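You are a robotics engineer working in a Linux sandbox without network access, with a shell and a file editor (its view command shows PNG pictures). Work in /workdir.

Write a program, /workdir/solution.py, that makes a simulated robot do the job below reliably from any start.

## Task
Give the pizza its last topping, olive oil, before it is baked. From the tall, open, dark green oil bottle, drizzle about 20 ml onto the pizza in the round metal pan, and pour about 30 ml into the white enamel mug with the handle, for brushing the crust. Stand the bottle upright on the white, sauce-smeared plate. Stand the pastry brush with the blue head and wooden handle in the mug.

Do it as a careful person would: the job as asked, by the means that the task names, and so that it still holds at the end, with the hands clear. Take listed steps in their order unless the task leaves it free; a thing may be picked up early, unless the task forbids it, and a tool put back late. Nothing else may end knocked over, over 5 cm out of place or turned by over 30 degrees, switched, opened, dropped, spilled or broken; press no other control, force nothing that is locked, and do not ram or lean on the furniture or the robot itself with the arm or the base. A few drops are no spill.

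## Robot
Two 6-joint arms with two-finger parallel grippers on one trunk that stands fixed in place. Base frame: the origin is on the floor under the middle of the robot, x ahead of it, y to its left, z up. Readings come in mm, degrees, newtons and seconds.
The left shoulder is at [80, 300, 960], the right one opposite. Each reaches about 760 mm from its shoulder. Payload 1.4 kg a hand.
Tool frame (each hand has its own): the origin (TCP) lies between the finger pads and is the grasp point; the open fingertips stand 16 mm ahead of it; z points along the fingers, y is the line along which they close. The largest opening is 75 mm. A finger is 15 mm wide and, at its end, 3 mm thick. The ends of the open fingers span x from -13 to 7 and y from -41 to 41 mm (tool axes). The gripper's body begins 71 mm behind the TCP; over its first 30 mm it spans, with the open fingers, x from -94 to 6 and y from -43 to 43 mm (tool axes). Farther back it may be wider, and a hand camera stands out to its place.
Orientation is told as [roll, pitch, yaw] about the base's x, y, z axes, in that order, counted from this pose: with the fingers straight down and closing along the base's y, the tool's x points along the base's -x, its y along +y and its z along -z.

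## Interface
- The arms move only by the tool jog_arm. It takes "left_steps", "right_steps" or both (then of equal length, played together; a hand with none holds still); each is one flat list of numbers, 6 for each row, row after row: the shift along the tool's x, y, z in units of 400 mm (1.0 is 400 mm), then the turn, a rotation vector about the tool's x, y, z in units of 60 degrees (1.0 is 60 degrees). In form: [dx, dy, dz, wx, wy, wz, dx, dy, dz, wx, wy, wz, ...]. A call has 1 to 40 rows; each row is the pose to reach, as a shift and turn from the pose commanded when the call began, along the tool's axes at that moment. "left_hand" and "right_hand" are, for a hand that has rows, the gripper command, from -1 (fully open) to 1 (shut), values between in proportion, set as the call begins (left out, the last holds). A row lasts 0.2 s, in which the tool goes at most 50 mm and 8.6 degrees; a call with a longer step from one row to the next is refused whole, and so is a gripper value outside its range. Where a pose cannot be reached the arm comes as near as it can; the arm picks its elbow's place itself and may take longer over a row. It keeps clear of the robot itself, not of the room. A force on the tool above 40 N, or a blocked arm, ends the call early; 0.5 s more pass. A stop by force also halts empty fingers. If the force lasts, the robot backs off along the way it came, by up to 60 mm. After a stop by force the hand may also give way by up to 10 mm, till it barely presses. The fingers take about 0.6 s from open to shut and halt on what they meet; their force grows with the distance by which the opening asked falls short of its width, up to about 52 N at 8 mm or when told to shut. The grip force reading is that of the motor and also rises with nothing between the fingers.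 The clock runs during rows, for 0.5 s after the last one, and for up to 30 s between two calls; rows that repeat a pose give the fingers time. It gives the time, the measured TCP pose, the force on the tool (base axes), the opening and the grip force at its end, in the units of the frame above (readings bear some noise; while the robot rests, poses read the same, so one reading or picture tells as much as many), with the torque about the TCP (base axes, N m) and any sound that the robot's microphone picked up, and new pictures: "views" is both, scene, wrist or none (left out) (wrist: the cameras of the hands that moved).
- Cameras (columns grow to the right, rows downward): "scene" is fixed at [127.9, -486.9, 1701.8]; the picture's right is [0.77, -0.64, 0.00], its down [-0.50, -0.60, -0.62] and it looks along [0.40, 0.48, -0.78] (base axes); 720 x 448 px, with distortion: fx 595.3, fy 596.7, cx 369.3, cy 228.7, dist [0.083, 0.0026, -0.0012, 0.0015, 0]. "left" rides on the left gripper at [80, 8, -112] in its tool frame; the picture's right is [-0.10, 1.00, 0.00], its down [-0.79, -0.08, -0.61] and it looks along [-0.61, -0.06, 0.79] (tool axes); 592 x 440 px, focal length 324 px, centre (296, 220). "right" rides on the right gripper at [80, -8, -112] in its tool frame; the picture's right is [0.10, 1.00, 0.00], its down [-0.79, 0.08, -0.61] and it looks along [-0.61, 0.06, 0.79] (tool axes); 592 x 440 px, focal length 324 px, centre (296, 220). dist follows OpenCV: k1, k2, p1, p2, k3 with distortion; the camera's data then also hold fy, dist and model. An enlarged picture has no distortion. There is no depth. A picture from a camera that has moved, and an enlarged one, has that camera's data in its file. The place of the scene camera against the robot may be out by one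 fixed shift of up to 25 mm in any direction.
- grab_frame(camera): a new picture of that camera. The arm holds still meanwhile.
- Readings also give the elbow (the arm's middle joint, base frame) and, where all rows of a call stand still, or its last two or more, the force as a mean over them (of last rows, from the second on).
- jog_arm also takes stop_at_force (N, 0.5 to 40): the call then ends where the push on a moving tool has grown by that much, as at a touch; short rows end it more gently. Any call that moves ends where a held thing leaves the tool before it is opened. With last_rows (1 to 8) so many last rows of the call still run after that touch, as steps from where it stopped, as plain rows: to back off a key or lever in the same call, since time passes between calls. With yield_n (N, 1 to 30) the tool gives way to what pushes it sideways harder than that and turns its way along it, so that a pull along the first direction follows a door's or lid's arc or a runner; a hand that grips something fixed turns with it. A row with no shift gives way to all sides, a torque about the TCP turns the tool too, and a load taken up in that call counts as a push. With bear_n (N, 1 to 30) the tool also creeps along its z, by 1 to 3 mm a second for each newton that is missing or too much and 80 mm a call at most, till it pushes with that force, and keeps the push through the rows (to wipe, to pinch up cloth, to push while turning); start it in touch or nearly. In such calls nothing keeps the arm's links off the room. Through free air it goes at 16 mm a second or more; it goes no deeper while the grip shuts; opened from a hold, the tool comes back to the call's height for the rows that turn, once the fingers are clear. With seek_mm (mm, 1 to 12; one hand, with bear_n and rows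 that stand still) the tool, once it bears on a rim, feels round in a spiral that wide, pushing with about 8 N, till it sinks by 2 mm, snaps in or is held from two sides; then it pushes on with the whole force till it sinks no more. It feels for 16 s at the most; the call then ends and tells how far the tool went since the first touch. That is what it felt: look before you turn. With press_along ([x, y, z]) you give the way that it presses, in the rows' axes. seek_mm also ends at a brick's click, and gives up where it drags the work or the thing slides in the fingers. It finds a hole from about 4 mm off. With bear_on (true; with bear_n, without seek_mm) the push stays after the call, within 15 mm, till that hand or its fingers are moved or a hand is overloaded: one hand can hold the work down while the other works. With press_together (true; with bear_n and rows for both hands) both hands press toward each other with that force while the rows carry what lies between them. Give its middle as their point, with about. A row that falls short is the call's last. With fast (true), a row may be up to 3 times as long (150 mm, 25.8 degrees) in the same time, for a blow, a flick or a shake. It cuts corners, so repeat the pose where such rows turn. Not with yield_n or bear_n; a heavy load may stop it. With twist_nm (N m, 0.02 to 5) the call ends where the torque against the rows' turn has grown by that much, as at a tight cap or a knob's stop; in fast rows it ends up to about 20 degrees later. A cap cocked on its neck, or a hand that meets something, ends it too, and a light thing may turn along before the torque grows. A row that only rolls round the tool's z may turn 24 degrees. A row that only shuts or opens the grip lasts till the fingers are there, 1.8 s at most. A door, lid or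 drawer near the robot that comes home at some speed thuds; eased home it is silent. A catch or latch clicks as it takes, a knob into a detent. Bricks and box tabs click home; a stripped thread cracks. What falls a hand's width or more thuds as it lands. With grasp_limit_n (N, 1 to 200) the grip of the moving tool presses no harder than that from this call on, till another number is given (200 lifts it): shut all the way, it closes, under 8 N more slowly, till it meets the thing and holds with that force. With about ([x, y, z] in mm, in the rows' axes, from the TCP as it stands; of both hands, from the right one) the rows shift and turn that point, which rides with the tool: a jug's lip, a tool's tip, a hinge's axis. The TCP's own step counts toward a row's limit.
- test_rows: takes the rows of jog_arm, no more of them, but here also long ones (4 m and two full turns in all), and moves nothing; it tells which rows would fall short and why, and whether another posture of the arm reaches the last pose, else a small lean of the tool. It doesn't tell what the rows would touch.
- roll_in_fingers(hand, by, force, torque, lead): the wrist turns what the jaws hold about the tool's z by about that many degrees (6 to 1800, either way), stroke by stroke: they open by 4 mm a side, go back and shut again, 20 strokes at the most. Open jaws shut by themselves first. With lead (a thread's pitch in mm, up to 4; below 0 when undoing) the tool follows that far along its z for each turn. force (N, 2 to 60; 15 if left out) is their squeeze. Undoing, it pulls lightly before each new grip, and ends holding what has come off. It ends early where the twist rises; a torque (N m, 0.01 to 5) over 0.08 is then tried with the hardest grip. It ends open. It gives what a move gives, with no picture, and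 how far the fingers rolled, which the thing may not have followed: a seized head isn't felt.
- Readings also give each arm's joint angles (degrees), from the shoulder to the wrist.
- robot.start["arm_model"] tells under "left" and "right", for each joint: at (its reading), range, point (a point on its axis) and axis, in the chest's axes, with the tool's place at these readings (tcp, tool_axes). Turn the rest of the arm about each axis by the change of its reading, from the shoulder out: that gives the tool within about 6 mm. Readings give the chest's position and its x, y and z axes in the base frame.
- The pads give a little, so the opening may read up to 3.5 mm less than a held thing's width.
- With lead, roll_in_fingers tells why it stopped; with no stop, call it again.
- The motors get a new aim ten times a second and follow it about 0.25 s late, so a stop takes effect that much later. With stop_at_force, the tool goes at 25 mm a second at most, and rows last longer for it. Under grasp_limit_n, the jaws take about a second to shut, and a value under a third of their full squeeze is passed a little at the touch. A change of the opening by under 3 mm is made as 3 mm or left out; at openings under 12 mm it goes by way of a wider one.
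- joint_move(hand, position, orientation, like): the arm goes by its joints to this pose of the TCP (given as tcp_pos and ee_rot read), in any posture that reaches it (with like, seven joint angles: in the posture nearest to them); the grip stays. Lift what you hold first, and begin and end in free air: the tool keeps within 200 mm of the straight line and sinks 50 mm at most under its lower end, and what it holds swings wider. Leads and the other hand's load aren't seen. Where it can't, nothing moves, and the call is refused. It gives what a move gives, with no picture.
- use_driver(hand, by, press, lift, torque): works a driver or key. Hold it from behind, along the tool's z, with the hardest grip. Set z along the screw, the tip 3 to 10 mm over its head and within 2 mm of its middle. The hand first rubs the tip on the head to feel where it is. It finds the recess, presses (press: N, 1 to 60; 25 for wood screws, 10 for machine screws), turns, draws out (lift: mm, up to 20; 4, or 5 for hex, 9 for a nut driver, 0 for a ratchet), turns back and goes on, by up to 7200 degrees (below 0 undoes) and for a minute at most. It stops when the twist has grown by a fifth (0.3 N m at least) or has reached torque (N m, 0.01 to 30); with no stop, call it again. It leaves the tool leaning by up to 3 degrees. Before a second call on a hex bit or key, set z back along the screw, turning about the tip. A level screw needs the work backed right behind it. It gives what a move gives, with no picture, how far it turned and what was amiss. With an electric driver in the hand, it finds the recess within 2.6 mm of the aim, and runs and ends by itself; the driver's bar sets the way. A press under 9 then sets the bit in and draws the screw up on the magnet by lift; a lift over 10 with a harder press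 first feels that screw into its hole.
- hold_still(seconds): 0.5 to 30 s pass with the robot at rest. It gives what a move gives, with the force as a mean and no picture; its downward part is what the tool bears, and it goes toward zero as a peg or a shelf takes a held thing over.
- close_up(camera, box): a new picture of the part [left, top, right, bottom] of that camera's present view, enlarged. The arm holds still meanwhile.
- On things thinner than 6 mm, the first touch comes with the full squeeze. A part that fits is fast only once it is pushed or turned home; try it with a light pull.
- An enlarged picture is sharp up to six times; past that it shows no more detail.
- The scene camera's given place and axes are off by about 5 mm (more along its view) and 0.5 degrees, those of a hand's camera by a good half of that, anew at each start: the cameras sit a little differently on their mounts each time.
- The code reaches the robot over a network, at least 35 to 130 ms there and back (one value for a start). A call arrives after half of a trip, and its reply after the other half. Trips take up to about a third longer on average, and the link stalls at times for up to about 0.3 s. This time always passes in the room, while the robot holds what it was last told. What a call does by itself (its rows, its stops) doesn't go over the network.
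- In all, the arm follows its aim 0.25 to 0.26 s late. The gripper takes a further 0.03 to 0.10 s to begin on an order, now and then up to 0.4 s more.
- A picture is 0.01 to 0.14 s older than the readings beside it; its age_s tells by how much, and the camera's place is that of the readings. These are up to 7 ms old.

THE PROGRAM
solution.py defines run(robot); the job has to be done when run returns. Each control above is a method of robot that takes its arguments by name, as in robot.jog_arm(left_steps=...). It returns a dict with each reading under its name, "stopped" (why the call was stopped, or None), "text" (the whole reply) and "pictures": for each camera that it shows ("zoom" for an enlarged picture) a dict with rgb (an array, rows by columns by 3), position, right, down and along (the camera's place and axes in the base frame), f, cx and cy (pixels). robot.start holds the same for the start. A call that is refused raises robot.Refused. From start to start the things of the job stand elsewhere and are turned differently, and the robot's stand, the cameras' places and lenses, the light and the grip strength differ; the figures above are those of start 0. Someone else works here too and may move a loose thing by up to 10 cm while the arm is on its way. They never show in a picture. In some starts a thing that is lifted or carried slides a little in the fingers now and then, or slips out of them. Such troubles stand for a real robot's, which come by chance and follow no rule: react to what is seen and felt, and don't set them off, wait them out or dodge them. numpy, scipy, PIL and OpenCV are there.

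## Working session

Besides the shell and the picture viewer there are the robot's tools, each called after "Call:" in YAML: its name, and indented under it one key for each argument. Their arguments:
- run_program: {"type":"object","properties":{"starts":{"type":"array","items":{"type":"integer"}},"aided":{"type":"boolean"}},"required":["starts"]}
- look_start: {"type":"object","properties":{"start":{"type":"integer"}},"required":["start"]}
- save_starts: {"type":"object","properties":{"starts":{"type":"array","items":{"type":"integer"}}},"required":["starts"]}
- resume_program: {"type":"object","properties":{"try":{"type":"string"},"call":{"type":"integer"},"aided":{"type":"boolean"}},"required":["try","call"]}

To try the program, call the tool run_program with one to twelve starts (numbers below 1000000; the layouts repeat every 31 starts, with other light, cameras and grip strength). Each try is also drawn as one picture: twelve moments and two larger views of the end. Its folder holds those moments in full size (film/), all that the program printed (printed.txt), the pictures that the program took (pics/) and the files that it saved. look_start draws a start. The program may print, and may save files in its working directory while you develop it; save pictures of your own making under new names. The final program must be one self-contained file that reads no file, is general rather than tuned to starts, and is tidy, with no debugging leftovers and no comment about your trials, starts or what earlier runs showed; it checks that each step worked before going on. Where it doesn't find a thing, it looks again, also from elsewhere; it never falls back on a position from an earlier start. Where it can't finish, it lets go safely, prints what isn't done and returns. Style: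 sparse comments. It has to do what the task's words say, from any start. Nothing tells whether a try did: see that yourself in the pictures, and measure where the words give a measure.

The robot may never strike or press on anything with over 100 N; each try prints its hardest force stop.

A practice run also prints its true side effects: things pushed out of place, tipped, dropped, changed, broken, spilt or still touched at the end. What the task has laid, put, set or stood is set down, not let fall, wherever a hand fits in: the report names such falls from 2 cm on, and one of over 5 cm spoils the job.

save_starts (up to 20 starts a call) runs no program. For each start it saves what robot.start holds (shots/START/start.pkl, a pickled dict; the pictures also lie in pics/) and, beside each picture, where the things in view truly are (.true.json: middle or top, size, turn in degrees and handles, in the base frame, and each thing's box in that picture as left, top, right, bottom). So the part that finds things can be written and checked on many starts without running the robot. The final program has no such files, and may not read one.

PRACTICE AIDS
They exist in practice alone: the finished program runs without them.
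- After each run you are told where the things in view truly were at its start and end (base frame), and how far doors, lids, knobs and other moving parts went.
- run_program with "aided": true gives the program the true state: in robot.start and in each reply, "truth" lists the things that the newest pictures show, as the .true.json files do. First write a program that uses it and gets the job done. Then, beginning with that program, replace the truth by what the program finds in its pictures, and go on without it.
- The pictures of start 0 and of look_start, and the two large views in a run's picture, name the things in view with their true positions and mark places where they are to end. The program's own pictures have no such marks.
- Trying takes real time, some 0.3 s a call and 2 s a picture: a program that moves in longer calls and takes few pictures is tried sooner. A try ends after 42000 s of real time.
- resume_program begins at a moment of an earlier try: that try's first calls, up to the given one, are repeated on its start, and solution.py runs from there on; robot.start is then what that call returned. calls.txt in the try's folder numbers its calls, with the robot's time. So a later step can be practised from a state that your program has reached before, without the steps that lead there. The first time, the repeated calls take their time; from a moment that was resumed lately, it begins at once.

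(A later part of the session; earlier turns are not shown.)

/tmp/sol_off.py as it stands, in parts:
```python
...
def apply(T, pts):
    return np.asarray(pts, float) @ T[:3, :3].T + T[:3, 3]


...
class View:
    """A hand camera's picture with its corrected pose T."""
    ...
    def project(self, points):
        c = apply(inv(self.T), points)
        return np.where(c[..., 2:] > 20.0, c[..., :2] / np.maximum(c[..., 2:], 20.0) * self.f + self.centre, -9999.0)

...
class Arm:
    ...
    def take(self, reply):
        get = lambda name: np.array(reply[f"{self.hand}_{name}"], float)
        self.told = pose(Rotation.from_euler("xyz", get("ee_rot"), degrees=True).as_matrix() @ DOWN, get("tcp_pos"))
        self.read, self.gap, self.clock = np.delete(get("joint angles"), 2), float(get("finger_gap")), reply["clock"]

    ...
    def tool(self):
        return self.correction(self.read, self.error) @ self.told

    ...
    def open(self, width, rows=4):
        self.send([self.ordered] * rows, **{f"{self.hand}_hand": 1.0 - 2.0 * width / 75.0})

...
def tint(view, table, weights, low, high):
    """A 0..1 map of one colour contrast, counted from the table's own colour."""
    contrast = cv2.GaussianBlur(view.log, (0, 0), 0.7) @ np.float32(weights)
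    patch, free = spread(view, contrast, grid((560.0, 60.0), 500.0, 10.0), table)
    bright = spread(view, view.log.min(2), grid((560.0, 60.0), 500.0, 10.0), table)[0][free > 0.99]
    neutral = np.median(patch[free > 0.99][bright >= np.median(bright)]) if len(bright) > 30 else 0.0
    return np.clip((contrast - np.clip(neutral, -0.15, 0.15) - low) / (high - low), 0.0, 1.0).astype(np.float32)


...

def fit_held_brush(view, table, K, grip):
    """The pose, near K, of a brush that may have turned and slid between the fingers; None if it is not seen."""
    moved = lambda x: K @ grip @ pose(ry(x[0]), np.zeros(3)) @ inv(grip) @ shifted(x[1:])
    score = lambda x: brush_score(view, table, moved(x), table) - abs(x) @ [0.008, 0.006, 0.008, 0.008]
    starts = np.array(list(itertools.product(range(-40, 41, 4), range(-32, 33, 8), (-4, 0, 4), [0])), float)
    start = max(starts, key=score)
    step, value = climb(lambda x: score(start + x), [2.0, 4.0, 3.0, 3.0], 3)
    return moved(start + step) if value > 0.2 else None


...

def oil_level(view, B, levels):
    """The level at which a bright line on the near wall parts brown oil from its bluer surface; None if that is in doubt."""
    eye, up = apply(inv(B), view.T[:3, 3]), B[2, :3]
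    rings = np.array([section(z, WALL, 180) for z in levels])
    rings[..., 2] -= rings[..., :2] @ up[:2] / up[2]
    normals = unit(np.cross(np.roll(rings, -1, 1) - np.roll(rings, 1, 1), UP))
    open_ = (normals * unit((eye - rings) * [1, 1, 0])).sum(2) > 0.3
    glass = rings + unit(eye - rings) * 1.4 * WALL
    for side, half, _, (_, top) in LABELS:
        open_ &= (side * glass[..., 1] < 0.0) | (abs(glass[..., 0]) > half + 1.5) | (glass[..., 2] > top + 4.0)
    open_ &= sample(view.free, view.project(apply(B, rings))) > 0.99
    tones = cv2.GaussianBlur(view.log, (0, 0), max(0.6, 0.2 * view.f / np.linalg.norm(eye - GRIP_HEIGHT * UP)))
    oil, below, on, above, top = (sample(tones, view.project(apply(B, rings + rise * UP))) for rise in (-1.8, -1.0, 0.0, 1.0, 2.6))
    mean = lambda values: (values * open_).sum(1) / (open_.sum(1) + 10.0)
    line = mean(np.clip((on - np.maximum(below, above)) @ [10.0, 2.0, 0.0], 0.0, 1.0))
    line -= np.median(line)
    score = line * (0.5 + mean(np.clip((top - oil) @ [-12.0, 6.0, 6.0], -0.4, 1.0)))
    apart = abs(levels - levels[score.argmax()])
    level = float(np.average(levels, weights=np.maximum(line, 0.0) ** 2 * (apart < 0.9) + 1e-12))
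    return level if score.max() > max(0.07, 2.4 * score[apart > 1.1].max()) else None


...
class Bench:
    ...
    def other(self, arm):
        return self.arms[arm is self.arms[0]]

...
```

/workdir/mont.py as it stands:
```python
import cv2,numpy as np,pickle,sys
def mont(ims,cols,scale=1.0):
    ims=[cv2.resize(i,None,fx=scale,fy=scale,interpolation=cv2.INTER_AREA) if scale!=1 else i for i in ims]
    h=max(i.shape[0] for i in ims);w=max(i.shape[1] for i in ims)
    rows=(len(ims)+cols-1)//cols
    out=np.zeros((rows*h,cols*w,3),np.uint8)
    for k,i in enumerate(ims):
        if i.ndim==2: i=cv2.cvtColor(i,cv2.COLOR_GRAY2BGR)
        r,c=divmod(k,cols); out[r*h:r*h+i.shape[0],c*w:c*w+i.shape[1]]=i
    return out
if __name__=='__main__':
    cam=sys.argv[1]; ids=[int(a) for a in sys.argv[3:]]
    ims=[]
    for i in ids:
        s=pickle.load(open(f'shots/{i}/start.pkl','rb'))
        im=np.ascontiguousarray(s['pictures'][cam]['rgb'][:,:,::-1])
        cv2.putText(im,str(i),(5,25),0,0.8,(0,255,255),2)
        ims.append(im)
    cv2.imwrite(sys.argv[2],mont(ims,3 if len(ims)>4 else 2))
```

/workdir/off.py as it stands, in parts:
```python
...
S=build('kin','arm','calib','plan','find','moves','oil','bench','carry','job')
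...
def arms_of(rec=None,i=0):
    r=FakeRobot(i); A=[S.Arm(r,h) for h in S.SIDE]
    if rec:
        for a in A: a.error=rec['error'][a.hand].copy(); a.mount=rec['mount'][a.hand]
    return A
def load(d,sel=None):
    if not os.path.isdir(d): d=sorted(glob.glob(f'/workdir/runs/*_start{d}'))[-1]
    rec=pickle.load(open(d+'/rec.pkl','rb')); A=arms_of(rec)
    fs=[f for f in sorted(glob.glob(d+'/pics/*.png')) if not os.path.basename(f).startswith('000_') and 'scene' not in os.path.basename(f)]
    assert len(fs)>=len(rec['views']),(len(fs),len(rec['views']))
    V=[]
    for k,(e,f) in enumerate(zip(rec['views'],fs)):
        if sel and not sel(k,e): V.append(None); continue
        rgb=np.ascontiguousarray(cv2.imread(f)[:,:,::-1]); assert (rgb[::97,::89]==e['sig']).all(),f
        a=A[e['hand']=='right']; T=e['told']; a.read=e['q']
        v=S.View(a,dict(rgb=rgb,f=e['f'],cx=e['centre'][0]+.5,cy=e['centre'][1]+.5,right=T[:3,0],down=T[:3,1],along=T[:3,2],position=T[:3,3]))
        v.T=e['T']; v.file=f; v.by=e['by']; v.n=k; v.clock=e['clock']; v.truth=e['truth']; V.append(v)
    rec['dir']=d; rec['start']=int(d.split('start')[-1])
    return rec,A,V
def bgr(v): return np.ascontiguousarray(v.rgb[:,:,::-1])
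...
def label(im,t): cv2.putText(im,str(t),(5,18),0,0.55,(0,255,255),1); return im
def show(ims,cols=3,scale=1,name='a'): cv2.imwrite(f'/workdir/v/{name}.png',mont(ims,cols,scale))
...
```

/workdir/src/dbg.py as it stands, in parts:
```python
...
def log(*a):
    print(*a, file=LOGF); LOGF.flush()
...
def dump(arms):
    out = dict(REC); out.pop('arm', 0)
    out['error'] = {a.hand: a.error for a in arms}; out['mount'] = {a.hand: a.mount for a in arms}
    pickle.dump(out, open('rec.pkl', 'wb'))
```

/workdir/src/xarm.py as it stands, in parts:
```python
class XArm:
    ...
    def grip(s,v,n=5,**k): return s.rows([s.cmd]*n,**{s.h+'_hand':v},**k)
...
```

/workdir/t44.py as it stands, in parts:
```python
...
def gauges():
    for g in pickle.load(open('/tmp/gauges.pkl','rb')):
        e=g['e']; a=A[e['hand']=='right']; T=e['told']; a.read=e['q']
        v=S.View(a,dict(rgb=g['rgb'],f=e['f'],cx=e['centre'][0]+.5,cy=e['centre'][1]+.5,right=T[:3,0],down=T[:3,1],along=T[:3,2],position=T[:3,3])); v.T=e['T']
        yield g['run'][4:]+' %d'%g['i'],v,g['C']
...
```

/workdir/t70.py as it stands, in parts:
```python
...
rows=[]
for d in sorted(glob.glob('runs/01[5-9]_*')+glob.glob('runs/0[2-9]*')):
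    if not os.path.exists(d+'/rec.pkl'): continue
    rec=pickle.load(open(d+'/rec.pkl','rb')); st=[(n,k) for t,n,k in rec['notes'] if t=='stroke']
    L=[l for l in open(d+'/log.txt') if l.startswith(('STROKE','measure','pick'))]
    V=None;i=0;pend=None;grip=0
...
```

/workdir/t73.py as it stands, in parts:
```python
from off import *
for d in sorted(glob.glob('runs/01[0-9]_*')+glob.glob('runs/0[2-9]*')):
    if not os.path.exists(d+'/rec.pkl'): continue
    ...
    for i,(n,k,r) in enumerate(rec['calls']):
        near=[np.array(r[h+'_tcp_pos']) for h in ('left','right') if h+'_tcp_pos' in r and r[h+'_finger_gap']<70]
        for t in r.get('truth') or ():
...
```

View /workdir/v/a.png

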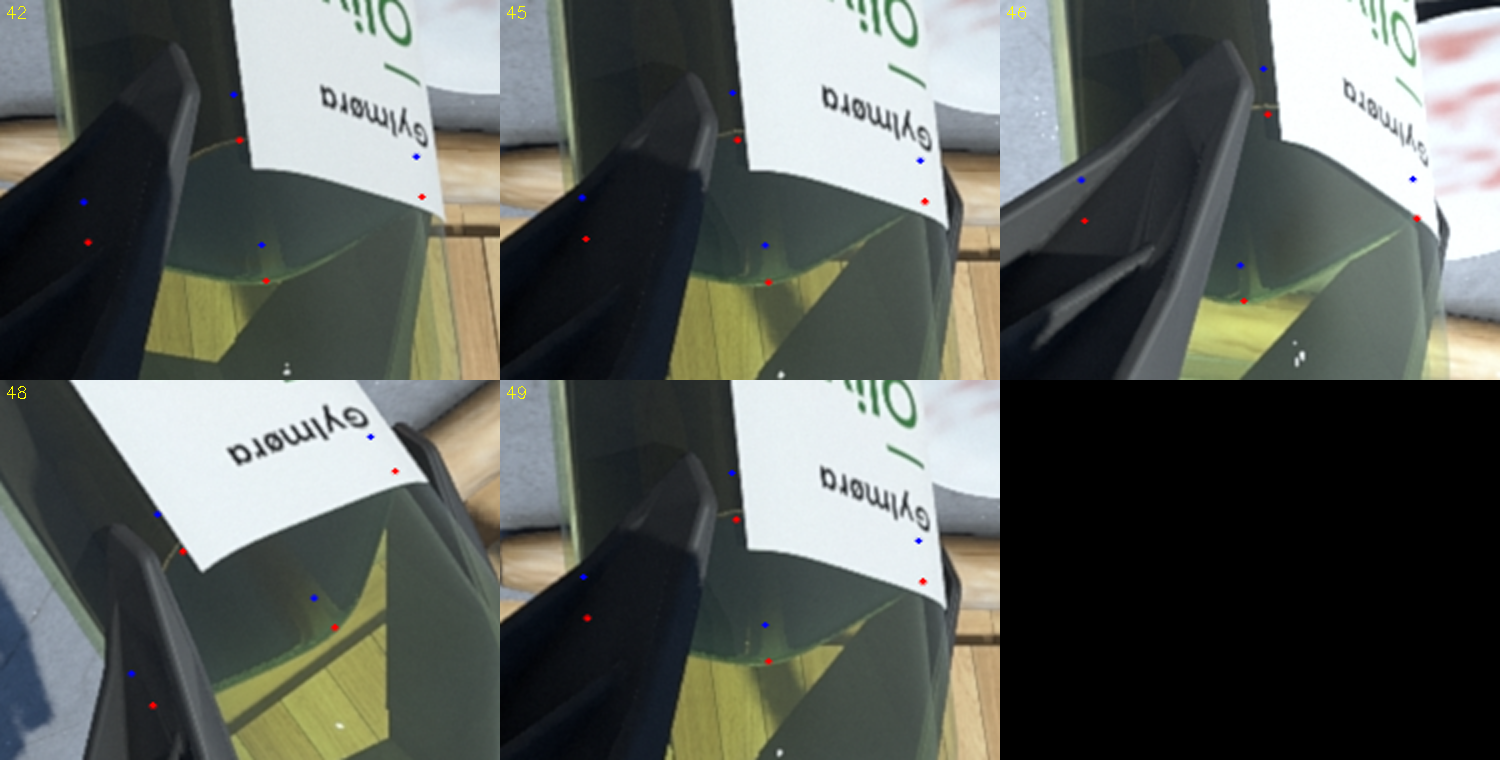

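```bash
cd /workdir; cat > t75.py <<'EOF'
from off import *
out=[]
for d in sorted(glob.glob('runs/01[5-9]_*')+glob.glob('runs/0[2-9]*')):
    if not os.path.exists(d+'/rec.pkl'): continue
    rec=pickle.load(open(d+'/rec.pkl','rb')); G={n:k for t,n,k in rec['notes'] if t=='gauge'}
    sc={}; lv={}; pick=0; grip={}
    for l in open(d+'/log.txt'):
        if l.startswith('pick') and 'bottle' in l and 'True' in l: pick+=1
        if l.startswith('fit_held '): n=int(l.split()[-3][1:]); sc[n]=float(l.replace('np.float64(','').replace('np.float32(','').split(',')[-1].split(')')[0]); grip[n]=pick
        if l.startswith('oil_level'): lv[int(l.split()[2][1:])]=None if 'None' in l else float(l.split()[1])
    rec,A,V=load(d,lambda k,e:k+1 in lv)
    for v in V:
        if v:
            n=v.n+1; k=G[n]; other=[a for a in A if a is not v.arm][0]
            r=[c[2] for c in rec['calls'] if c[2].get('clock',1e9)<=v.clock+.01 and other.hand+'_tcp_pos' in c[2]][-1]; other.take(r)
            out.append(dict(run=d[5:],n=n,file=v.file,T=v.T,f=v.f,centre=v.centre,C=k['C'],labels=k['labels'],tool=other.tool(),hand=other.hand,score=sc[n],level=lv[n],grip=grip[n]))
pickle.dump(out,open('/workdir/v/gauges.pkl','wb')); print(len(out))
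EOF
python t75.py; cat > gv.py <<'EOF'
from off import *
GA=pickle.load(open('/workdir/v/gauges.pkl','rb')); _A=arms_of()
def view(g):
    T=g['T']; v=S.View(_A[0],dict(rgb=np.ascontiguousarray(cv2.imread(g['file'])[:,:,::-1]),f=g['f'],cx=g['centre'][0]+.5,cy=g['centre'][1]+.5,right=T[:3,0],down=T[:3,1],along=T[:3,2],position=T[:3,3])); v.T=T; return v
def crop(v,g,im,z=None,w=125,h=105,s=1.5):
    x,y=v.project(S.apply(g['C'],[0,0,z or g['level'] or 150])).astype(int)
    im=cv2.copyMakeBorder(im,300,300,300,300,0)[y+300-h:y+300+h,x+300-w:x+300+w][::-1,::-1]
    return cv2.resize(im,None,fx=s,fy=s,interpolation=cv2.INTER_CUBIC)
EOF
cat > t76.py <<'EOF'
from gv import *
seen=set(); ims=[]
for g in GA[::-1]:
    if g['run'][4:] in seen or not g['level']: continue
    seen.add(g['run'][4:]); v=view(g); im=bgr(v)
    if abs(g['labels'][0,0])>.5: continue
    for s in (1,-1):
        P=[[x,s*(31+t),z] for z,lo,hi,th in ((16,-9,3,3),(0,-16,7,7),(-71,-75,7,24)) for x in (lo,hi) for t in (0,th)]
        cv2.polylines(im,[cv2.convexHull(v.project(S.apply(g['tool'],P)).astype(np.int32))],True,(0,0,255),1)
    ims.append(label(crop(v,g,im,w=150,h=120,s=1.25),'%s %.0f'%(g['run'][9:],g['level'])))
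print(len(seen),len(ims)); show(ims[:16],4)
EOF
python t76.py
```

```text
303
26 13
```

```bash
cd /workdir; ls; wc -l src/*.py; cat dv.sh; cat lg.sh
```

```text
all27.sh
ba.py
dev.py
dv.sh
ed.py
gv.py
lg.sh
lst.py
mk.sh
mm.py
mont.py
off.py
pics
runs
shots
solution.py
src
src_bak1
src_bak2
start0
t0.py
t1.py
t10.py
t11.py
t12.py
t13.py
t14.py
t15.py
t16.py
t17.py
t18.py
t19.py
t2.py
t20.py
t21.py
t22.py
t23.py
t24.py
t25.py
t26.py
t27.py
t28.py
t29.py
t3.py
t30.py
t31.py
t32.py
t33.py
t34.py
t35.py
t36.py
t37.py
t38.py
t39.py
t4.py
t40.py
t41.py
t42.py
t43.py
t44.py
t45.py
t46.py
t47.py
t48.py
t49.py
t5.py
t50.py
t51.py
t52.py
t53.py
t54.py
t55.py
t56.py
t57.py
t58.py
t59.py
t6.py
t60.py
t61.py
t62.py
t63.py
t64.py
t65.py
t66.py
t67.py
t68.py
t69.py
t7.py
t70.py
t71.py
t72.py
t73.py
t74.py
t75.py
t76.py
t8.py
t9.py
v
   223 src/arm.py
   187 src/bench.py
   131 src/calib.py
   200 src/carry.py
    39 src/dbg.py
   319 src/find.py
   268 src/job.py
   151 src/kin.py
   202 src/moves.py
    91 src/oil.py
    90 src/plan.py
    32 src/x1.py
    27 src/x10.py
    33 src/x2.py
    35 src/x3.py
    48 src/x4.py
    74 src/x5.py
    19 src/x6.py
    23 src/x7.py
    69 src/x8.py
     2 src/x9.py
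    40 src/xarm.py
    36 src/xlib.py
    20 src/xplan.py
  2359 total
#!/bin/bash
./mk.sh kin.py arm.py calib.py plan.py find.py moves.py oil.py bench.py carry.py job.py "$@"
#!/bin/bash
# lg.sh run pattern
for d in /workdir/runs/$1_start*; do echo == ${d##*/}; grep -E "$2" $d/log.txt | sed "s/np.float64//g;s/array//g;s/np\.//g;s/[()',]//g;s/  */ /g" | cut -c1-${3:-150}; done
```

```bash
cd /workdir; cat src/oil.py
```

```text
CELLS = np.array([[x, y, z] for z in np.arange(BOTTOM + 1.0, TALL, 2.0)
                  for half, power in [[np.interp(z, SECTIONS[:, 0], column) for column in SECTIONS.T[1:]]]
                  for x in np.arange(-29.0, 30.0, 2.0) for y in np.arange(-29.0, 30.0, 2.0)
                  if abs(x) ** power + abs(y) ** power < (half - WALL) ** power])
MOUTH = 10.0
BLURS = (2.0, 0.9, 0.4)


def volume_under(up, height):
    """Millilitres in the bottle below a level plane; up is the vertical in the bottle's frame."""
    return 0.008 * np.clip((height - CELLS @ up) / 2.0 + 0.5, 0.0, 1.0).sum()


def onset_tilt(volume, spin):
    """The tilt at which this much oil reaches the lip."""
    tilts = np.arange(100.0, 45.0, -1.0)
    ups = [(ry(tilt) @ rz(spin))[2] for tilt in tilts]
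    return float(np.interp(volume, [volume_under(up, TALL * up[2] - MOUTH * math.hypot(*up[:2])) for up in ups], tilts))


class Print:
    """The label as it was first seen. By it the bottle is found again to a fraction of a millimetre."""

    def __init__(self, view, B):
        eye, self.parts = apply(inv(B), view.T[:3, 3]), {}
        for blur, step in zip(BLURS, (2.5, 1.3, 0.8)):
            points = np.array([[x, side * face_at(x), z] for side, half, _, (low, high) in LABELS if side * eye[1] > 0.0
                               for x in np.arange(1.0 - half, half, step) for z in np.arange(low, high + 2.0, step)])
            tone, free = self.detail(view, B, points, blur).T
            self.parts[blur] = points[free > 0.99], tone[free > 0.99]

    @staticmethod
    def detail(view, B, points, blur, shifts=0.0):
        if ("print", blur) not in view.fields:
            grey, pixels = view.log.mean(2), blur * view.f / np.linalg.norm(apply(B, 130.0 * UP) - view.T[:3, 3])
            tone = cv2.GaussianBlur(grey, (0, 0), pixels) - cv2.GaussianBlur(grey, (0, 0), 2.5 * pixels)
            view.fields["print", blur] = np.dstack([np.tanh(6.0 * tone), cv2.erode(view.free, np.ones((9, 9)))])
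        return sample(view.fields["print", blur], view.project(apply(B, points) + shifts))

    def score(self, views, B, blur, shifts=np.zeros((1, 3))):
        points, first = self.parts[blur]
        tone, free = np.moveaxis(self.detail(views[-1], B, points, blur, shifts[:, None]), -1, 0)
        return (tone * free) @ first / np.sqrt(((tone**2 * free).sum(1) + 1.0) * (free @ first**2 + 0.1 * first @ first))


def fit_held(score, views, B, labels, drop, loose):
    """The pose and score of a held bottle near B, whose y is the fingers' closing line: it slides and turns about that.

    It is sought up to drop mm lower; if loose, also a little along y and spun about its own axis."""
    moved = lambda x: B @ shifted(GRIP_HEIGHT * UP + x[:3]) @ pose(turned(x[3:]), np.zeros(3)) @ shifted(-GRIP_HEIGHT * UP)
    slides = np.array(list(itertools.product(range(-18, 13, 3), (0, -3, 3) if loose else [0], range(-drop, 10, 3))), float)
    starts, leeway = [], [3.0, 0.7, 6.0] if loose else [0.7, 0.7, 1.5]
    for turn, spin in itertools.product(np.arange(-12.0, 13.0, 3.0), (0.0, -7.0, 7.0) if loose else [0.0]):
        values = score(views, moved(np.array([0, 0, 0, 0, turn, spin])) @ labels, BLURS[0], slides @ B[:3, :3].T)
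        values -= 0.001 * (np.linalg.norm(slides, axis=1) + 2.0 * abs(turn) + abs(spin))
        starts.append((values.max(), np.r_[slides[values.argmax()], 0.0, turn, spin]))
    ray = unit(apply(inv(B), views[-1].T[:3, 3]) - GRIP_HEIGHT * UP)
    fits, ways = [], np.vstack([np.diag([1.0, 1.0, 1.0, 0.3, 0.5, 1.0]), np.r_[2.0 * ray, 0.0, 0.0, 0.0]])
    for _, x in sorted(starts, key=lambda start: -start[0])[:3]:
        for blur in BLURS:
            def agreement(step):
                y = x + step @ ways
                return score(views, moved(y) @ labels, blur)[0] - 0.004 * ((y[[1, 3, 5]] / leeway) ** 2).sum()
            step, value = climb(agreement, [blur] * len(ways), 4)
            x = x + step @ ways
        fits.append((moved(x), value))
    return max(fits, key=lambda fit: fit[1])


def oil_level(view, B, levels):
    """The level at which a bright line on the near wall parts brown oil from its bluer surface; None if that is in doubt."""
    eye, up = apply(inv(B), view.T[:3, 3]), B[2, :3]
    rings = np.array([section(z, WALL, 180) for z in levels])
    rings[..., 2] -= rings[..., :2] @ up[:2] / up[2]
    normals = unit(np.cross(np.roll(rings, -1, 1) - np.roll(rings, 1, 1), UP))
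    open_ = (normals * unit((eye - rings) * [1, 1, 0])).sum(2) > 0.3
    glass = rings + unit(eye - rings) * 1.4 * WALL
    for side, half, _, (_, top) in LABELS:
        open_ &= (side * glass[..., 1] < 0.0) | (abs(glass[..., 0]) > half + 1.5) | (glass[..., 2] > top + 4.0)
    open_ &= sample(view.free, view.project(apply(B, rings))) > 0.99
    tones = cv2.GaussianBlur(view.log, (0, 0), max(0.6, 0.2 * view.f / np.linalg.norm(eye - GRIP_HEIGHT * UP)))
    oil, below, on, above, top = (sample(tones, view.project(apply(B, rings + rise * UP))) for rise in (-1.8, -1.0, 0.0, 1.0, 2.6))
    mean = lambda values: (values * open_).sum(1) / (open_.sum(1) + 10.0)
    line = mean(np.clip((on - np.maximum(below, above)) @ [10.0, 2.0, 0.0], 0.0, 1.0))
    line -= np.median(line)
    score = line * (0.5 + mean(np.clip((top - oil) @ [-12.0, 6.0, 6.0], -0.4, 1.0)))
    apart = abs(levels - levels[score.argmax()])
    level = float(np.average(levels, weights=np.maximum(line, 0.0) ** 2 * (apart < 0.9) + 1e-12))
    return level if score.max() > max(0.07, 2.4 * score[apart > 1.1].max()) else None
```

View /workdir/v/a.png

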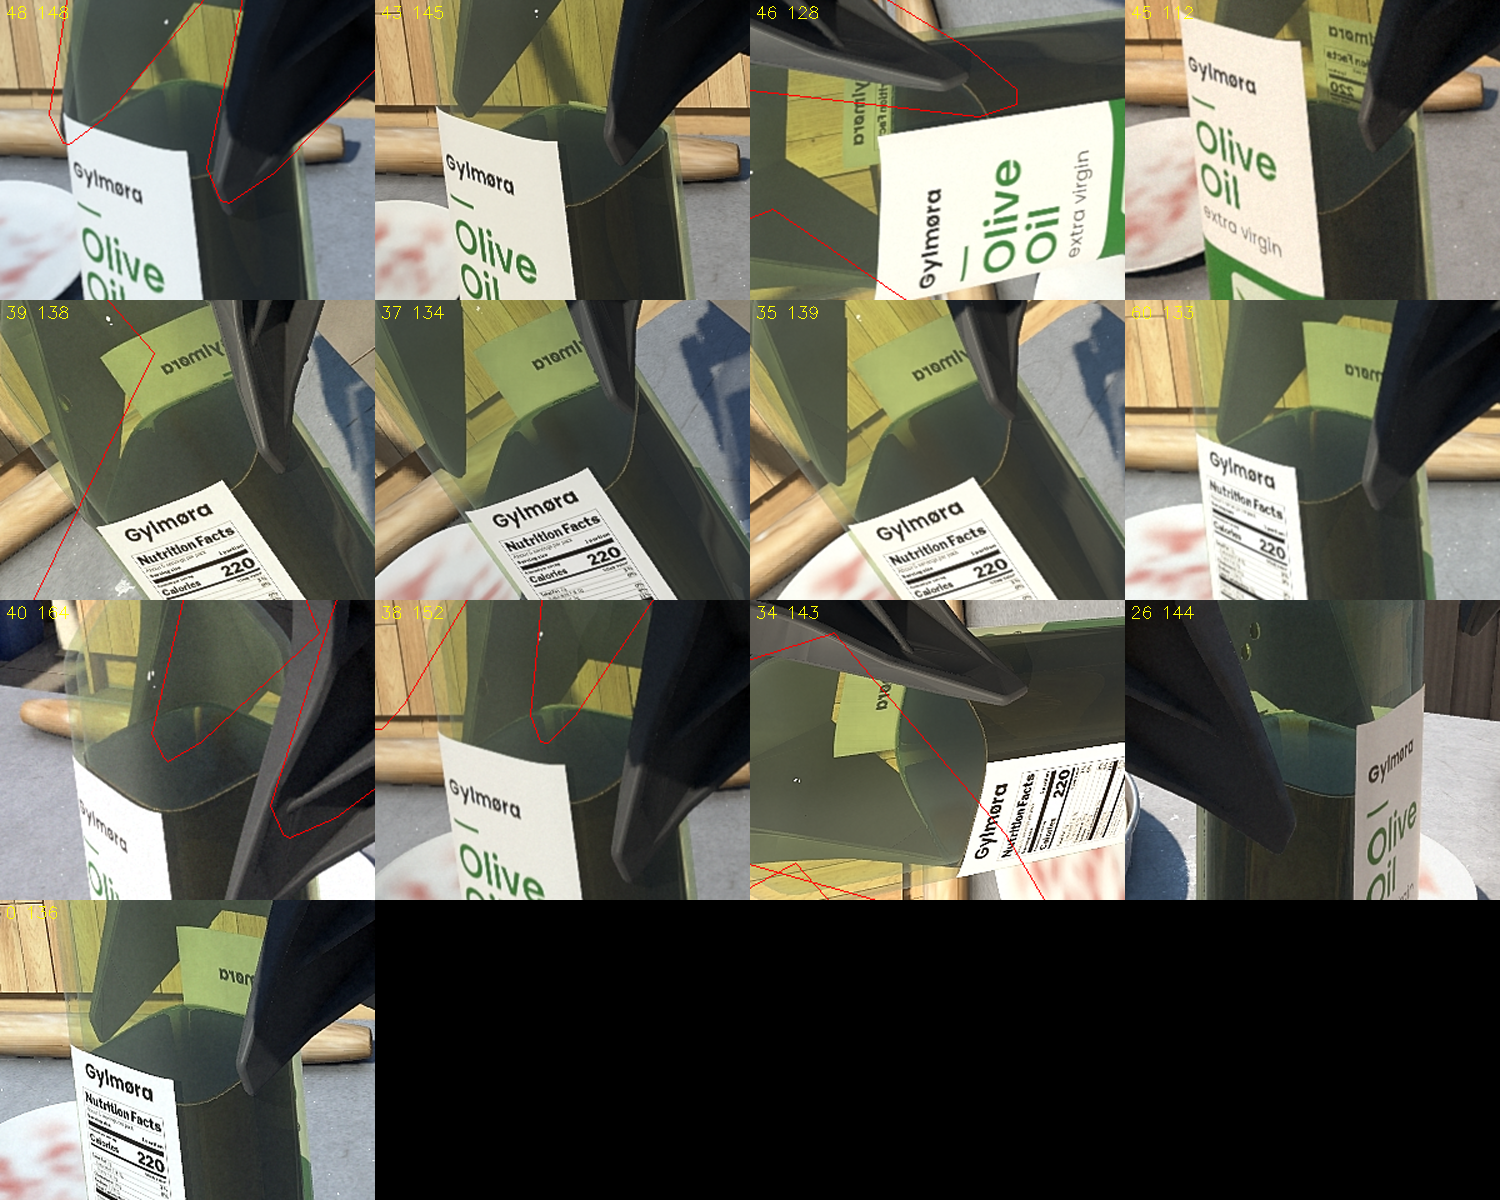

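```bash
cd /workdir; cat src/kin.py src/arm.py
```

```text
import contextlib
import functools
import itertools
import math

import cv2
import numpy as np
from scipy.spatial.transform import Rotation

UP = np.array([0.0, 0.0, 1.0])
SIDE = {"left": -1.0, "right": 1.0}
LIMITS = np.array([[-146, 171], [-86, 116], [19, 173], [-87, 87], [6, 174], [-117, 117]], float)
UPPER, FORE, WRIST = 264.0, (245.0, 60.0), 74.0
HAND = np.array([44.0, 0.0, 166.3])
FLANGE = np.array([[0.0, 0.0, 1.0], [0.0, 1.0, 0.0], [-1.0, 0.0, 0.0]])
DOWN = np.diag([-1.0, 1.0, -1.0])


def rx(deg):
    c, s = math.cos(math.radians(deg)), math.sin(math.radians(deg))
    return np.array([[1, 0, 0], [0, c, -s], [0, s, c]])


def ry(deg):
    c, s = math.cos(math.radians(deg)), math.sin(math.radians(deg))
    return np.array([[c, 0, s], [0, 1, 0], [-s, 0, c]])


def rz(deg):
    c, s = math.cos(math.radians(deg)), math.sin(math.radians(deg))
    return np.array([[c, -s, 0], [s, c, 0], [0, 0, 1]])


def pose(R, p):
    T = np.eye(4)
    T[:3, :3], T[:3, 3] = R, p
    return T


def inv(T):
    return pose(T[:3, :3].T, -T[:3, :3].T @ T[:3, 3])


def apply(T, pts):
    return np.asarray(pts, float) @ T[:3, :3].T + T[:3, 3]


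def shifted(by):
    return pose(np.eye(3), by)


def rotvec(R):
    return Rotation.from_matrix(R).as_rotvec(degrees=True)


def turned(vec):
    return cv2.Rodrigues(np.radians(np.asarray(vec, float)))[0]


def angle(A, B):
    return math.degrees(math.acos(min(1.0, max(-1.0, ((A[:3, :3] * B[:3, :3]).sum() - 1.0) / 2.0))))


def unit(v):
    return v / (np.linalg.norm(v, axis=-1, keepdims=True) + 1e-12)


def between(a, b, step):
    count = int(abs(b - a).max() / step) + 1
    return a + np.outer(np.arange(1, count + 1) / count, b - a)


def heading_of(v):
    return math.degrees(math.atan2(v[1], v[0]))


def shoulder_of(hand):
    return np.array([60.0, -300.0 * SIDE[hand], 960.0])


def chain(hand, q):
    """The tool's pose and the points shoulder, elbow, wrist, wrist's middle."""
    s = SIDE[hand]
    R = rz(s * q[0])
    shoulder = shoulder_of(hand) + 20.0 * R[:, 0]
    elbow = shoulder + UPPER * (R @ ry(q[1]))[:, 2]
    wrist = elbow + R @ ry(q[1] + q[2] - 90) @ [FORE[0], 0.0, FORE[1]]
    R = R @ ry(q[1] + q[2] - 90 + q[3])
    middle = wrist + WRIST * R[:, 0]
    R = R @ rz(s * (90 - q[4])) @ rx(s * q[5]) @ FLANGE
    return pose(R, middle + R @ HAND), np.array([shoulder, elbow, wrist, middle])


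def fk(hand, q):
    return chain(hand, q)[0]


def ik(hand, T):
    """Joint angles for a tool pose, and the mm by which the arm could stretch farther."""
    s = SIDE[hand]
    R = T[:3, :3]
    w = T[:3, 3] - R @ HAND - shoulder_of(hand)
    yaw = heading_of(w)
    z = rz(-yaw) @ R[:, 2]
    pitch = math.atan2(-z[2], z[0])
    if pitch < -math.pi / 2:
        pitch += 2 * math.pi
    swing = math.degrees(math.asin(min(1.0, max(-1.0, z[1]))))
    r = math.hypot(w[0], w[1]) - 20.0 - WRIST * math.cos(pitch)
    h = w[2] + WRIST * math.sin(pitch)
    fore = math.hypot(*FORE)
    d = min(max(math.hypot(r, h), 30.0), UPPER + fore - 0.01)
    lean = math.degrees(math.atan2(r, h) - math.acos((UPPER**2 + d * d - fore**2) / (2 * UPPER * d)))
    inner = math.degrees(math.acos((UPPER**2 + fore**2 - d * d) / (2 * UPPER * fore)))
    bend = 180.0 - inner + math.degrees(math.atan2(FORE[1], FORE[0]))
    pitch = math.degrees(pitch)
    M = (rz(yaw) @ ry(pitch) @ rz(swing)).T @ R @ FLANGE.T
    roll = math.degrees(math.atan2(M[2, 1], M[1, 1]))
    q = np.array([s * yaw, lean, bend, pitch - (lean + bend - 90), 90 - s * swing, s * roll])
    return q, UPPER + fore - math.hypot(r, h)


def spare(q):
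    return min((q - LIMITS[:, 0]).min(), (LIMITS[:, 1] - q).min())


def balls(hand, q, gap=75.0):
    """Spheres (x, y, z, r) that cover the arm; the first six are the fingers."""
    T, (shoulder, elbow, wrist, middle) = chain(hand, q)
    g, side = gap / 2, -8.0 * SIDE[hand]
    tool = np.array([[-3, g + 2, 8, 9], [-3, -g - 2, 8, 9], [-12, g + 8, -22, 17], [-12, -g - 8, -22, 17],
                     [-20, g + 14, -56, 26], [-20, -g - 14, -56, 26], [-72, g + 14, -76, 22], [-72, -g - 14, -76, 22],
                     [-70, 20, -94, 26], [-70, -20, -94, 26], [-18, 20, -94, 26], [-18, -20, -94, 26],
                     [-44, 0, -130, 40], [-44, 0, -170, 42], [30, side, -120, 14], [55, side, -117, 14],
                     [86, side, -120, 24]], float)
    up = np.cross(middle - wrist, rz(SIDE[hand] * q[0])[:, 1]) / WRIST
    links = [[*(middle + 50 * up), 42], [*(wrist + 40 * up + 0.5 * (middle - wrist)), 40], [*wrist, 48]]
    links += [[*(elbow + k * (wrist - elbow)), 52] for k in (0.75, 0.5, 0.25, 0.0)]
    links += [[*(shoulder + k * (elbow - shoulder)), 45] for k in (0.25, 0.5, 0.75)]
    return np.vstack([np.c_[apply(T, tool[:, :3]), tool[:, 3]], links])


def levers(hand, q, point):
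    """How far the point (base frame) rises for a turn of each joint, in m per radian."""
    s = SIDE[hand]
    T, (shoulder, elbow, wrist, middle) = chain(hand, q)
    across = rz(s * q[0])[:, 1]
    up = np.cross(middle - wrist, across) / WRIST
    axes = np.array([s * UP, across, across, across, -s * up, s * T[:3, 2]])
    on = np.array([shoulder, shoulder, elbow, wrist, middle, middle])
    return np.cross(axes, point - on)[:, 2] / 1000.0


FRICTION = np.array([0.15, 0.55, 0.5, 0.45, 0.4, 0.3])
STIFFNESS = np.array([80.0, 80.0, 80.0, 13.0, 14.0, 14.0])
FLEX = np.array([0.0, 0.09, 0.06, 0.5, 0.5, 0.5])
EMPTY, NOTHING = 5.0, np.zeros((0, 4))
FOCAL, WIDTH, HEIGHT = 324.4, 592, 440
FINGERS = np.array([[45, 340], [190, 160], [228, 160], [228, 300], [365, 300], [365, 160], [400, 160],
                    [560, 320], [592, 440], [0, 440]], float)


class Failure(Exception):
    pass


def sample(image, uv):
    flat = uv.reshape(-1, 1, 2).astype(np.float32)
    parts = [cv2.remap(image, flat[i:i + 30000], None, cv2.INTER_LINEAR) for i in range(0, len(flat), 30000)]
    return np.concatenate(parts).reshape(uv.shape[:-1] + image.shape[2:])


class View:
    """A hand camera's picture with its corrected pose T."""

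    def __init__(self, arm, picture):
        self.arm, self.q = arm, arm.read.copy()
        self.rgb, self.f = np.asarray(picture["rgb"]), float(picture["f"])
        self.centre = np.array([picture["cx"], picture["cy"]], float) - 0.5
        u, _, v = np.linalg.svd(np.array([picture["right"], picture["down"], picture["along"]], float).T)
        self.told = pose(u @ v, picture["position"])
        self.T = arm.camera(self.q, self.told, arm.error)
        self.log = np.log(self.rgb.astype(np.float32) + 12.0)
        self.fields, self.free = {}, np.zeros(self.rgb.shape[:2], np.float32)
        self.free[3:-3, 3:-3] = 1.0
        outline = (FINGERS - [WIDTH / 2, HEIGHT / 2]) * self.f / FOCAL + self.centre
        cv2.fillPoly(self.free, [outline.astype(np.int32)], 0.0)

    def project(self, points):
        c = apply(inv(self.T), points)
        return np.where(c[..., 2:] > 20.0, c[..., :2] / np.maximum(c[..., 2:], 20.0) * self.f + self.centre, -9999.0)

    def hide(self, spheres, depth):
        """Leave out what spheres nearer than this depth cover."""
        for uv, z, r in zip(self.project(spheres[:, :3]), apply(inv(self.T), spheres[:, :3])[:, 2], spheres[:, 3]):
            if 60.0 < z < depth and abs(uv).max() < 5000.0:
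                cv2.circle(self.free, (int(uv[0]), int(uv[1])), int(r * self.f / z), 0.0, -1)


class Arm:
    """Moves one soft arm along true joint angles, making up for offsets, friction and load."""

    def __init__(self, robot, hand):
        self.robot, self.hand = robot, hand
        self.take(robot.start)
        self.sent, self.ordered = self.told, self.read.copy()
        # Six joint offsets, the camera's turn and shift on its mount, the shift of the arm's base.
        self.error = np.zeros(15)
        self.weight, self.centre, self.held, self.width = 0.0, np.zeros(3), NOTHING, 0.0
        self.lead, self.trim, self.barred = np.zeros(6), np.zeros(6), []
        self.aim = self.joints()
        self.mount = inv(self.told) @ View(self, robot.start["pictures"][hand]).told

    def take(self, reply):
        get = lambda name: np.array(reply[f"{self.hand}_{name}"], float)
        self.told = pose(Rotation.from_euler("xyz", get("ee_rot"), degrees=True).as_matrix() @ DOWN, get("tcp_pos"))
        self.read, self.gap, self.clock = np.delete(get("joint angles"), 2), float(get("finger_gap")), reply["clock"]

    def hold(self, inside, shape, weight, centre):
        self.weight, self.centre = weight, apply(inside, centre * UP)
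        self.held = np.c_[apply(inside, shape[:, :3]), shape[:, 3]]

    def unload(self):
        self.weight, self.held, self.width = 0.0, NOTHING, 0.0

    def weigh(self):
        """Take the load from how far the joints sag."""
        give = levers(self.hand, self.aim, apply(fk(self.hand, self.aim), self.centre)) / STIFFNESS
        self.weight = max(0.0, float(np.radians(self.ordered - self.lead - self.read) @ give / (give @ give)))
        self.trim = np.zeros(6)

    def burden(self, q):
        """Torques with which the load pulls at the joints."""
        if not self.weight:
            return np.zeros(6)
        return -self.weight * levers(self.hand, q, apply(fk(self.hand, q), self.centre))

    def offsets(self, q, error):
        own = -9.0 * levers(self.hand, q, apply(fk(self.hand, q), [-44.0, 0.0, -120.0]))
        return error[:6] + FLEX * own

    def correction(self, q, error):
        return shifted(error[12:]) @ fk(self.hand, q + self.offsets(q, error)) @ inv(fk(self.hand, q))

    def camera(self, q, told, error):
        return self.correction(q, error) @ told @ pose(turned(error[6:9]), error[9:12])

    def joints(self):
        return self.read + self.offsets(self.read, self.error)

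    def tool(self):
        return self.correction(self.read, self.error) @ self.told

    def pose_at(self, q):
        return shifted(self.error[12:]) @ fk(self.hand, q)

    def motors(self, q):
        return q - self.offsets(q, self.error) - np.degrees(self.burden(q) / STIFFNESS)

    def solve(self, T):
        """True joint angles for a tool pose, and the degrees that the motors have to spare."""
        q, stretch = ik(self.hand, shifted(-self.error[12:]) @ T)
        room = min(spare(q - self.error[:6]), 0.6 * stretch)
        return q, min(room, spare(self.motors(q))) if room > -9.0 else room

    def spheres(self, q, gap=None):
        own = balls(self.hand, q, self.gap if gap is None else gap)
        both = np.vstack([np.c_[apply(fk(self.hand, q), self.held[:, :3]), self.held[:, 3]], own]) if len(self.held) else own
        return both + [*self.error[12:], 0.0]

    def ghost(self, q):
        """The arm where it is told to be; by that the robot judges whether its arms would meet."""
        return balls(self.hand, self.motors(q), self.gap)

    def send(self, orders, **options):
        poses = [fk(self.hand, np.clip(q, LIMITS[:, 0], LIMITS[:, 1])) for q in orders]
        steps = []
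        for T in poses:
            D = inv(self.sent) @ T
            steps += [*(D[:3, 3] / 400.0), *(rotvec(D[:3, :3]) / 60.0)]
        reply = self.robot.jog_arm(**{f"{self.hand}_steps": [float(v) for v in steps]}, **options)
        self.take(reply)
        self.sent, self.ordered = poses[-1], orders[-1]
        if reply["stopped"] or "out of reach" in reply["text"]:
            self.barred += [self.joints()] * ("would meet" in reply["text"])
            self.anchor()
            raise Failure(f"the {self.hand} arm was halted: {reply['stopped'] or 'a pose is out of reach'}")
        if self.gap < 0.6 * self.width:
            raise Failure(f"the {self.hand} hand has lost its hold")

    def relax(self):
        """Aim at where the arm is, so that it strains against nothing."""
        self.aim, self.lead, self.trim = self.joints(), np.zeros(6), np.zeros(6)

    def anchor(self):
        """Make the commanded pose known again after a stop."""
        self.relax()
        self.weight *= self.gap > EMPTY
        self.sent, self.ordered = self.told, self.read
        q = np.clip(self.motors(self.aim), LIMITS[:, 0], LIMITS[:, 1])
        T = fk(self.hand, q)
        angles = Rotation.from_matrix(T[:3, :3] @ DOWN).as_euler("xyz", degrees=True)
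        with contextlib.suppress(self.robot.Refused):
            self.take(self.robot.joint_move(hand=self.hand, position=T[:3, 3].tolist(), orientation=angles.tolist(),
                                            like=np.insert(q, 2, 0.0).tolist()))
            self.sent, self.ordered = T, q

    def follow(self, path, speed=1.0, ease=3, rest=0):
        """Go through the joint waypoints; at speed 1 a row is 30 mm or 5 degrees."""
        dense = np.array([self.aim] + [q for a, b in zip([self.aim, *path], path) for q in between(a, b, 2.0)])
        poses = [fk(self.hand, q) for q in dense]
        cost = [max(np.linalg.norm(b[:3, 3] - a[:3, 3]) / 30.0, angle(a, b) / 5.0) for a, b in zip(poses, poses[1:])]
        time = np.r_[0.0, np.cumsum(np.maximum(cost, abs(np.diff(dense, axis=0)).max(1) / 7.0 + 1e-9))] / speed
        stops = np.linspace(0.0, time[-1], int(time[-1]) + 2)[1:]
        self.play(np.array([np.interp(stops, time, column) for column in dense.T]).T, ease, rest)

    def play(self, rows, ease=2, rest=0):
        """Go through joint angles that lie a row apart, smoothed over ease rows."""
        for part in np.array_split(rows, len(rows) // (40 - ease - rest) + 1):
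            orders = [self.ordered] * (ease - 1)
            for q in part:
                self.lead = np.clip(self.lead + 3.0 * (q - self.aim), -FRICTION, FRICTION)
                self.trim = self.trim * math.exp(-abs(q - self.aim).max() / 40.0)
                self.aim = q
                orders.append(self.motors(q) + self.lead + self.trim)
            orders += [orders[-1]] * (ease - 1 + rest)
            self.send([np.mean(orders[i:i + ease], axis=0) for i in range(len(orders) - ease + 1)])

    def line(self, start, end):
        """Joint waypoints on a straight line between two tool poses, or None."""
        turn = rotvec(start[:3, :3].T @ end[:3, :3])
        count = int(max(np.linalg.norm(end[:3, 3] - start[:3, 3]) / 20.0, np.linalg.norm(turn) / 8.0)) + 1
        path = [self.solve(pose(start[:3, :3] @ turned(turn * t), start[:3, 3] * (1 - t) + end[:3, 3] * t))
                for t in np.arange(1, count + 1) / count]
        return [q for q, _ in path] if min(room for _, room in path) > -9.0 else None

    def glide(self, T, **options):
        path = self.line(self.pose_at(self.aim), T)
        if path is None:
            raise Failure(f"the {self.hand} arm cannot reach {T[:3, 3].round()}")
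        self.follow(path, **options)

    def miss(self):
        return self.pose_at(self.aim)[:3, 3] - self.tool()[:3, 3]

    def settle(self, within=1.5, tries=4):
        for _ in range(tries):
            off = self.aim - self.joints()
            if np.linalg.norm(self.miss()) < within and abs(off).max() < within / 2.0:
                break
            self.trim = np.clip(self.trim + 0.9 * off * (abs(off) > 0.08), -4.0, 4.0)
            self.follow([self.aim], ease=2)

    def sink(self, poses):
        """Go down through the poses till something bears the tool; tells whether it does."""
        for T in poses:
            before, step = self.tool()[2, 3], self.pose_at(self.aim)[2, 3] - T[2, 3]
            self.glide(T, speed=0.2, ease=2)
            if before - self.tool()[2, 3] < step / 3.0 and self.miss()[2] < -9.0:
                return True
        return False

    def open(self, width, rows=4):
        self.send([self.ordered] * rows, **{f"{self.hand}_hand": 1.0 - 2.0 * width / 75.0})

    def look(self, point=None, zoom=1.0):
        if zoom <= 1.0:
            return View(self, self.robot.grab_frame(camera=self.hand)["pictures"][self.hand])
        c = apply(inv(self.camera(self.read, self.told @ self.mount, self.error)), point)
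        size = np.array([WIDTH, HEIGHT])
        half = np.round(size / 2.0 / zoom)
        middle = np.clip(np.round(c[:2] / c[2] * FOCAL + size / 2.0), half, size - half)
        box = [int(v) for v in (*(middle - half), *(middle + half))]
        return View(self, self.robot.close_up(camera=self.hand, box=box)["pictures"]["zoom"])
```

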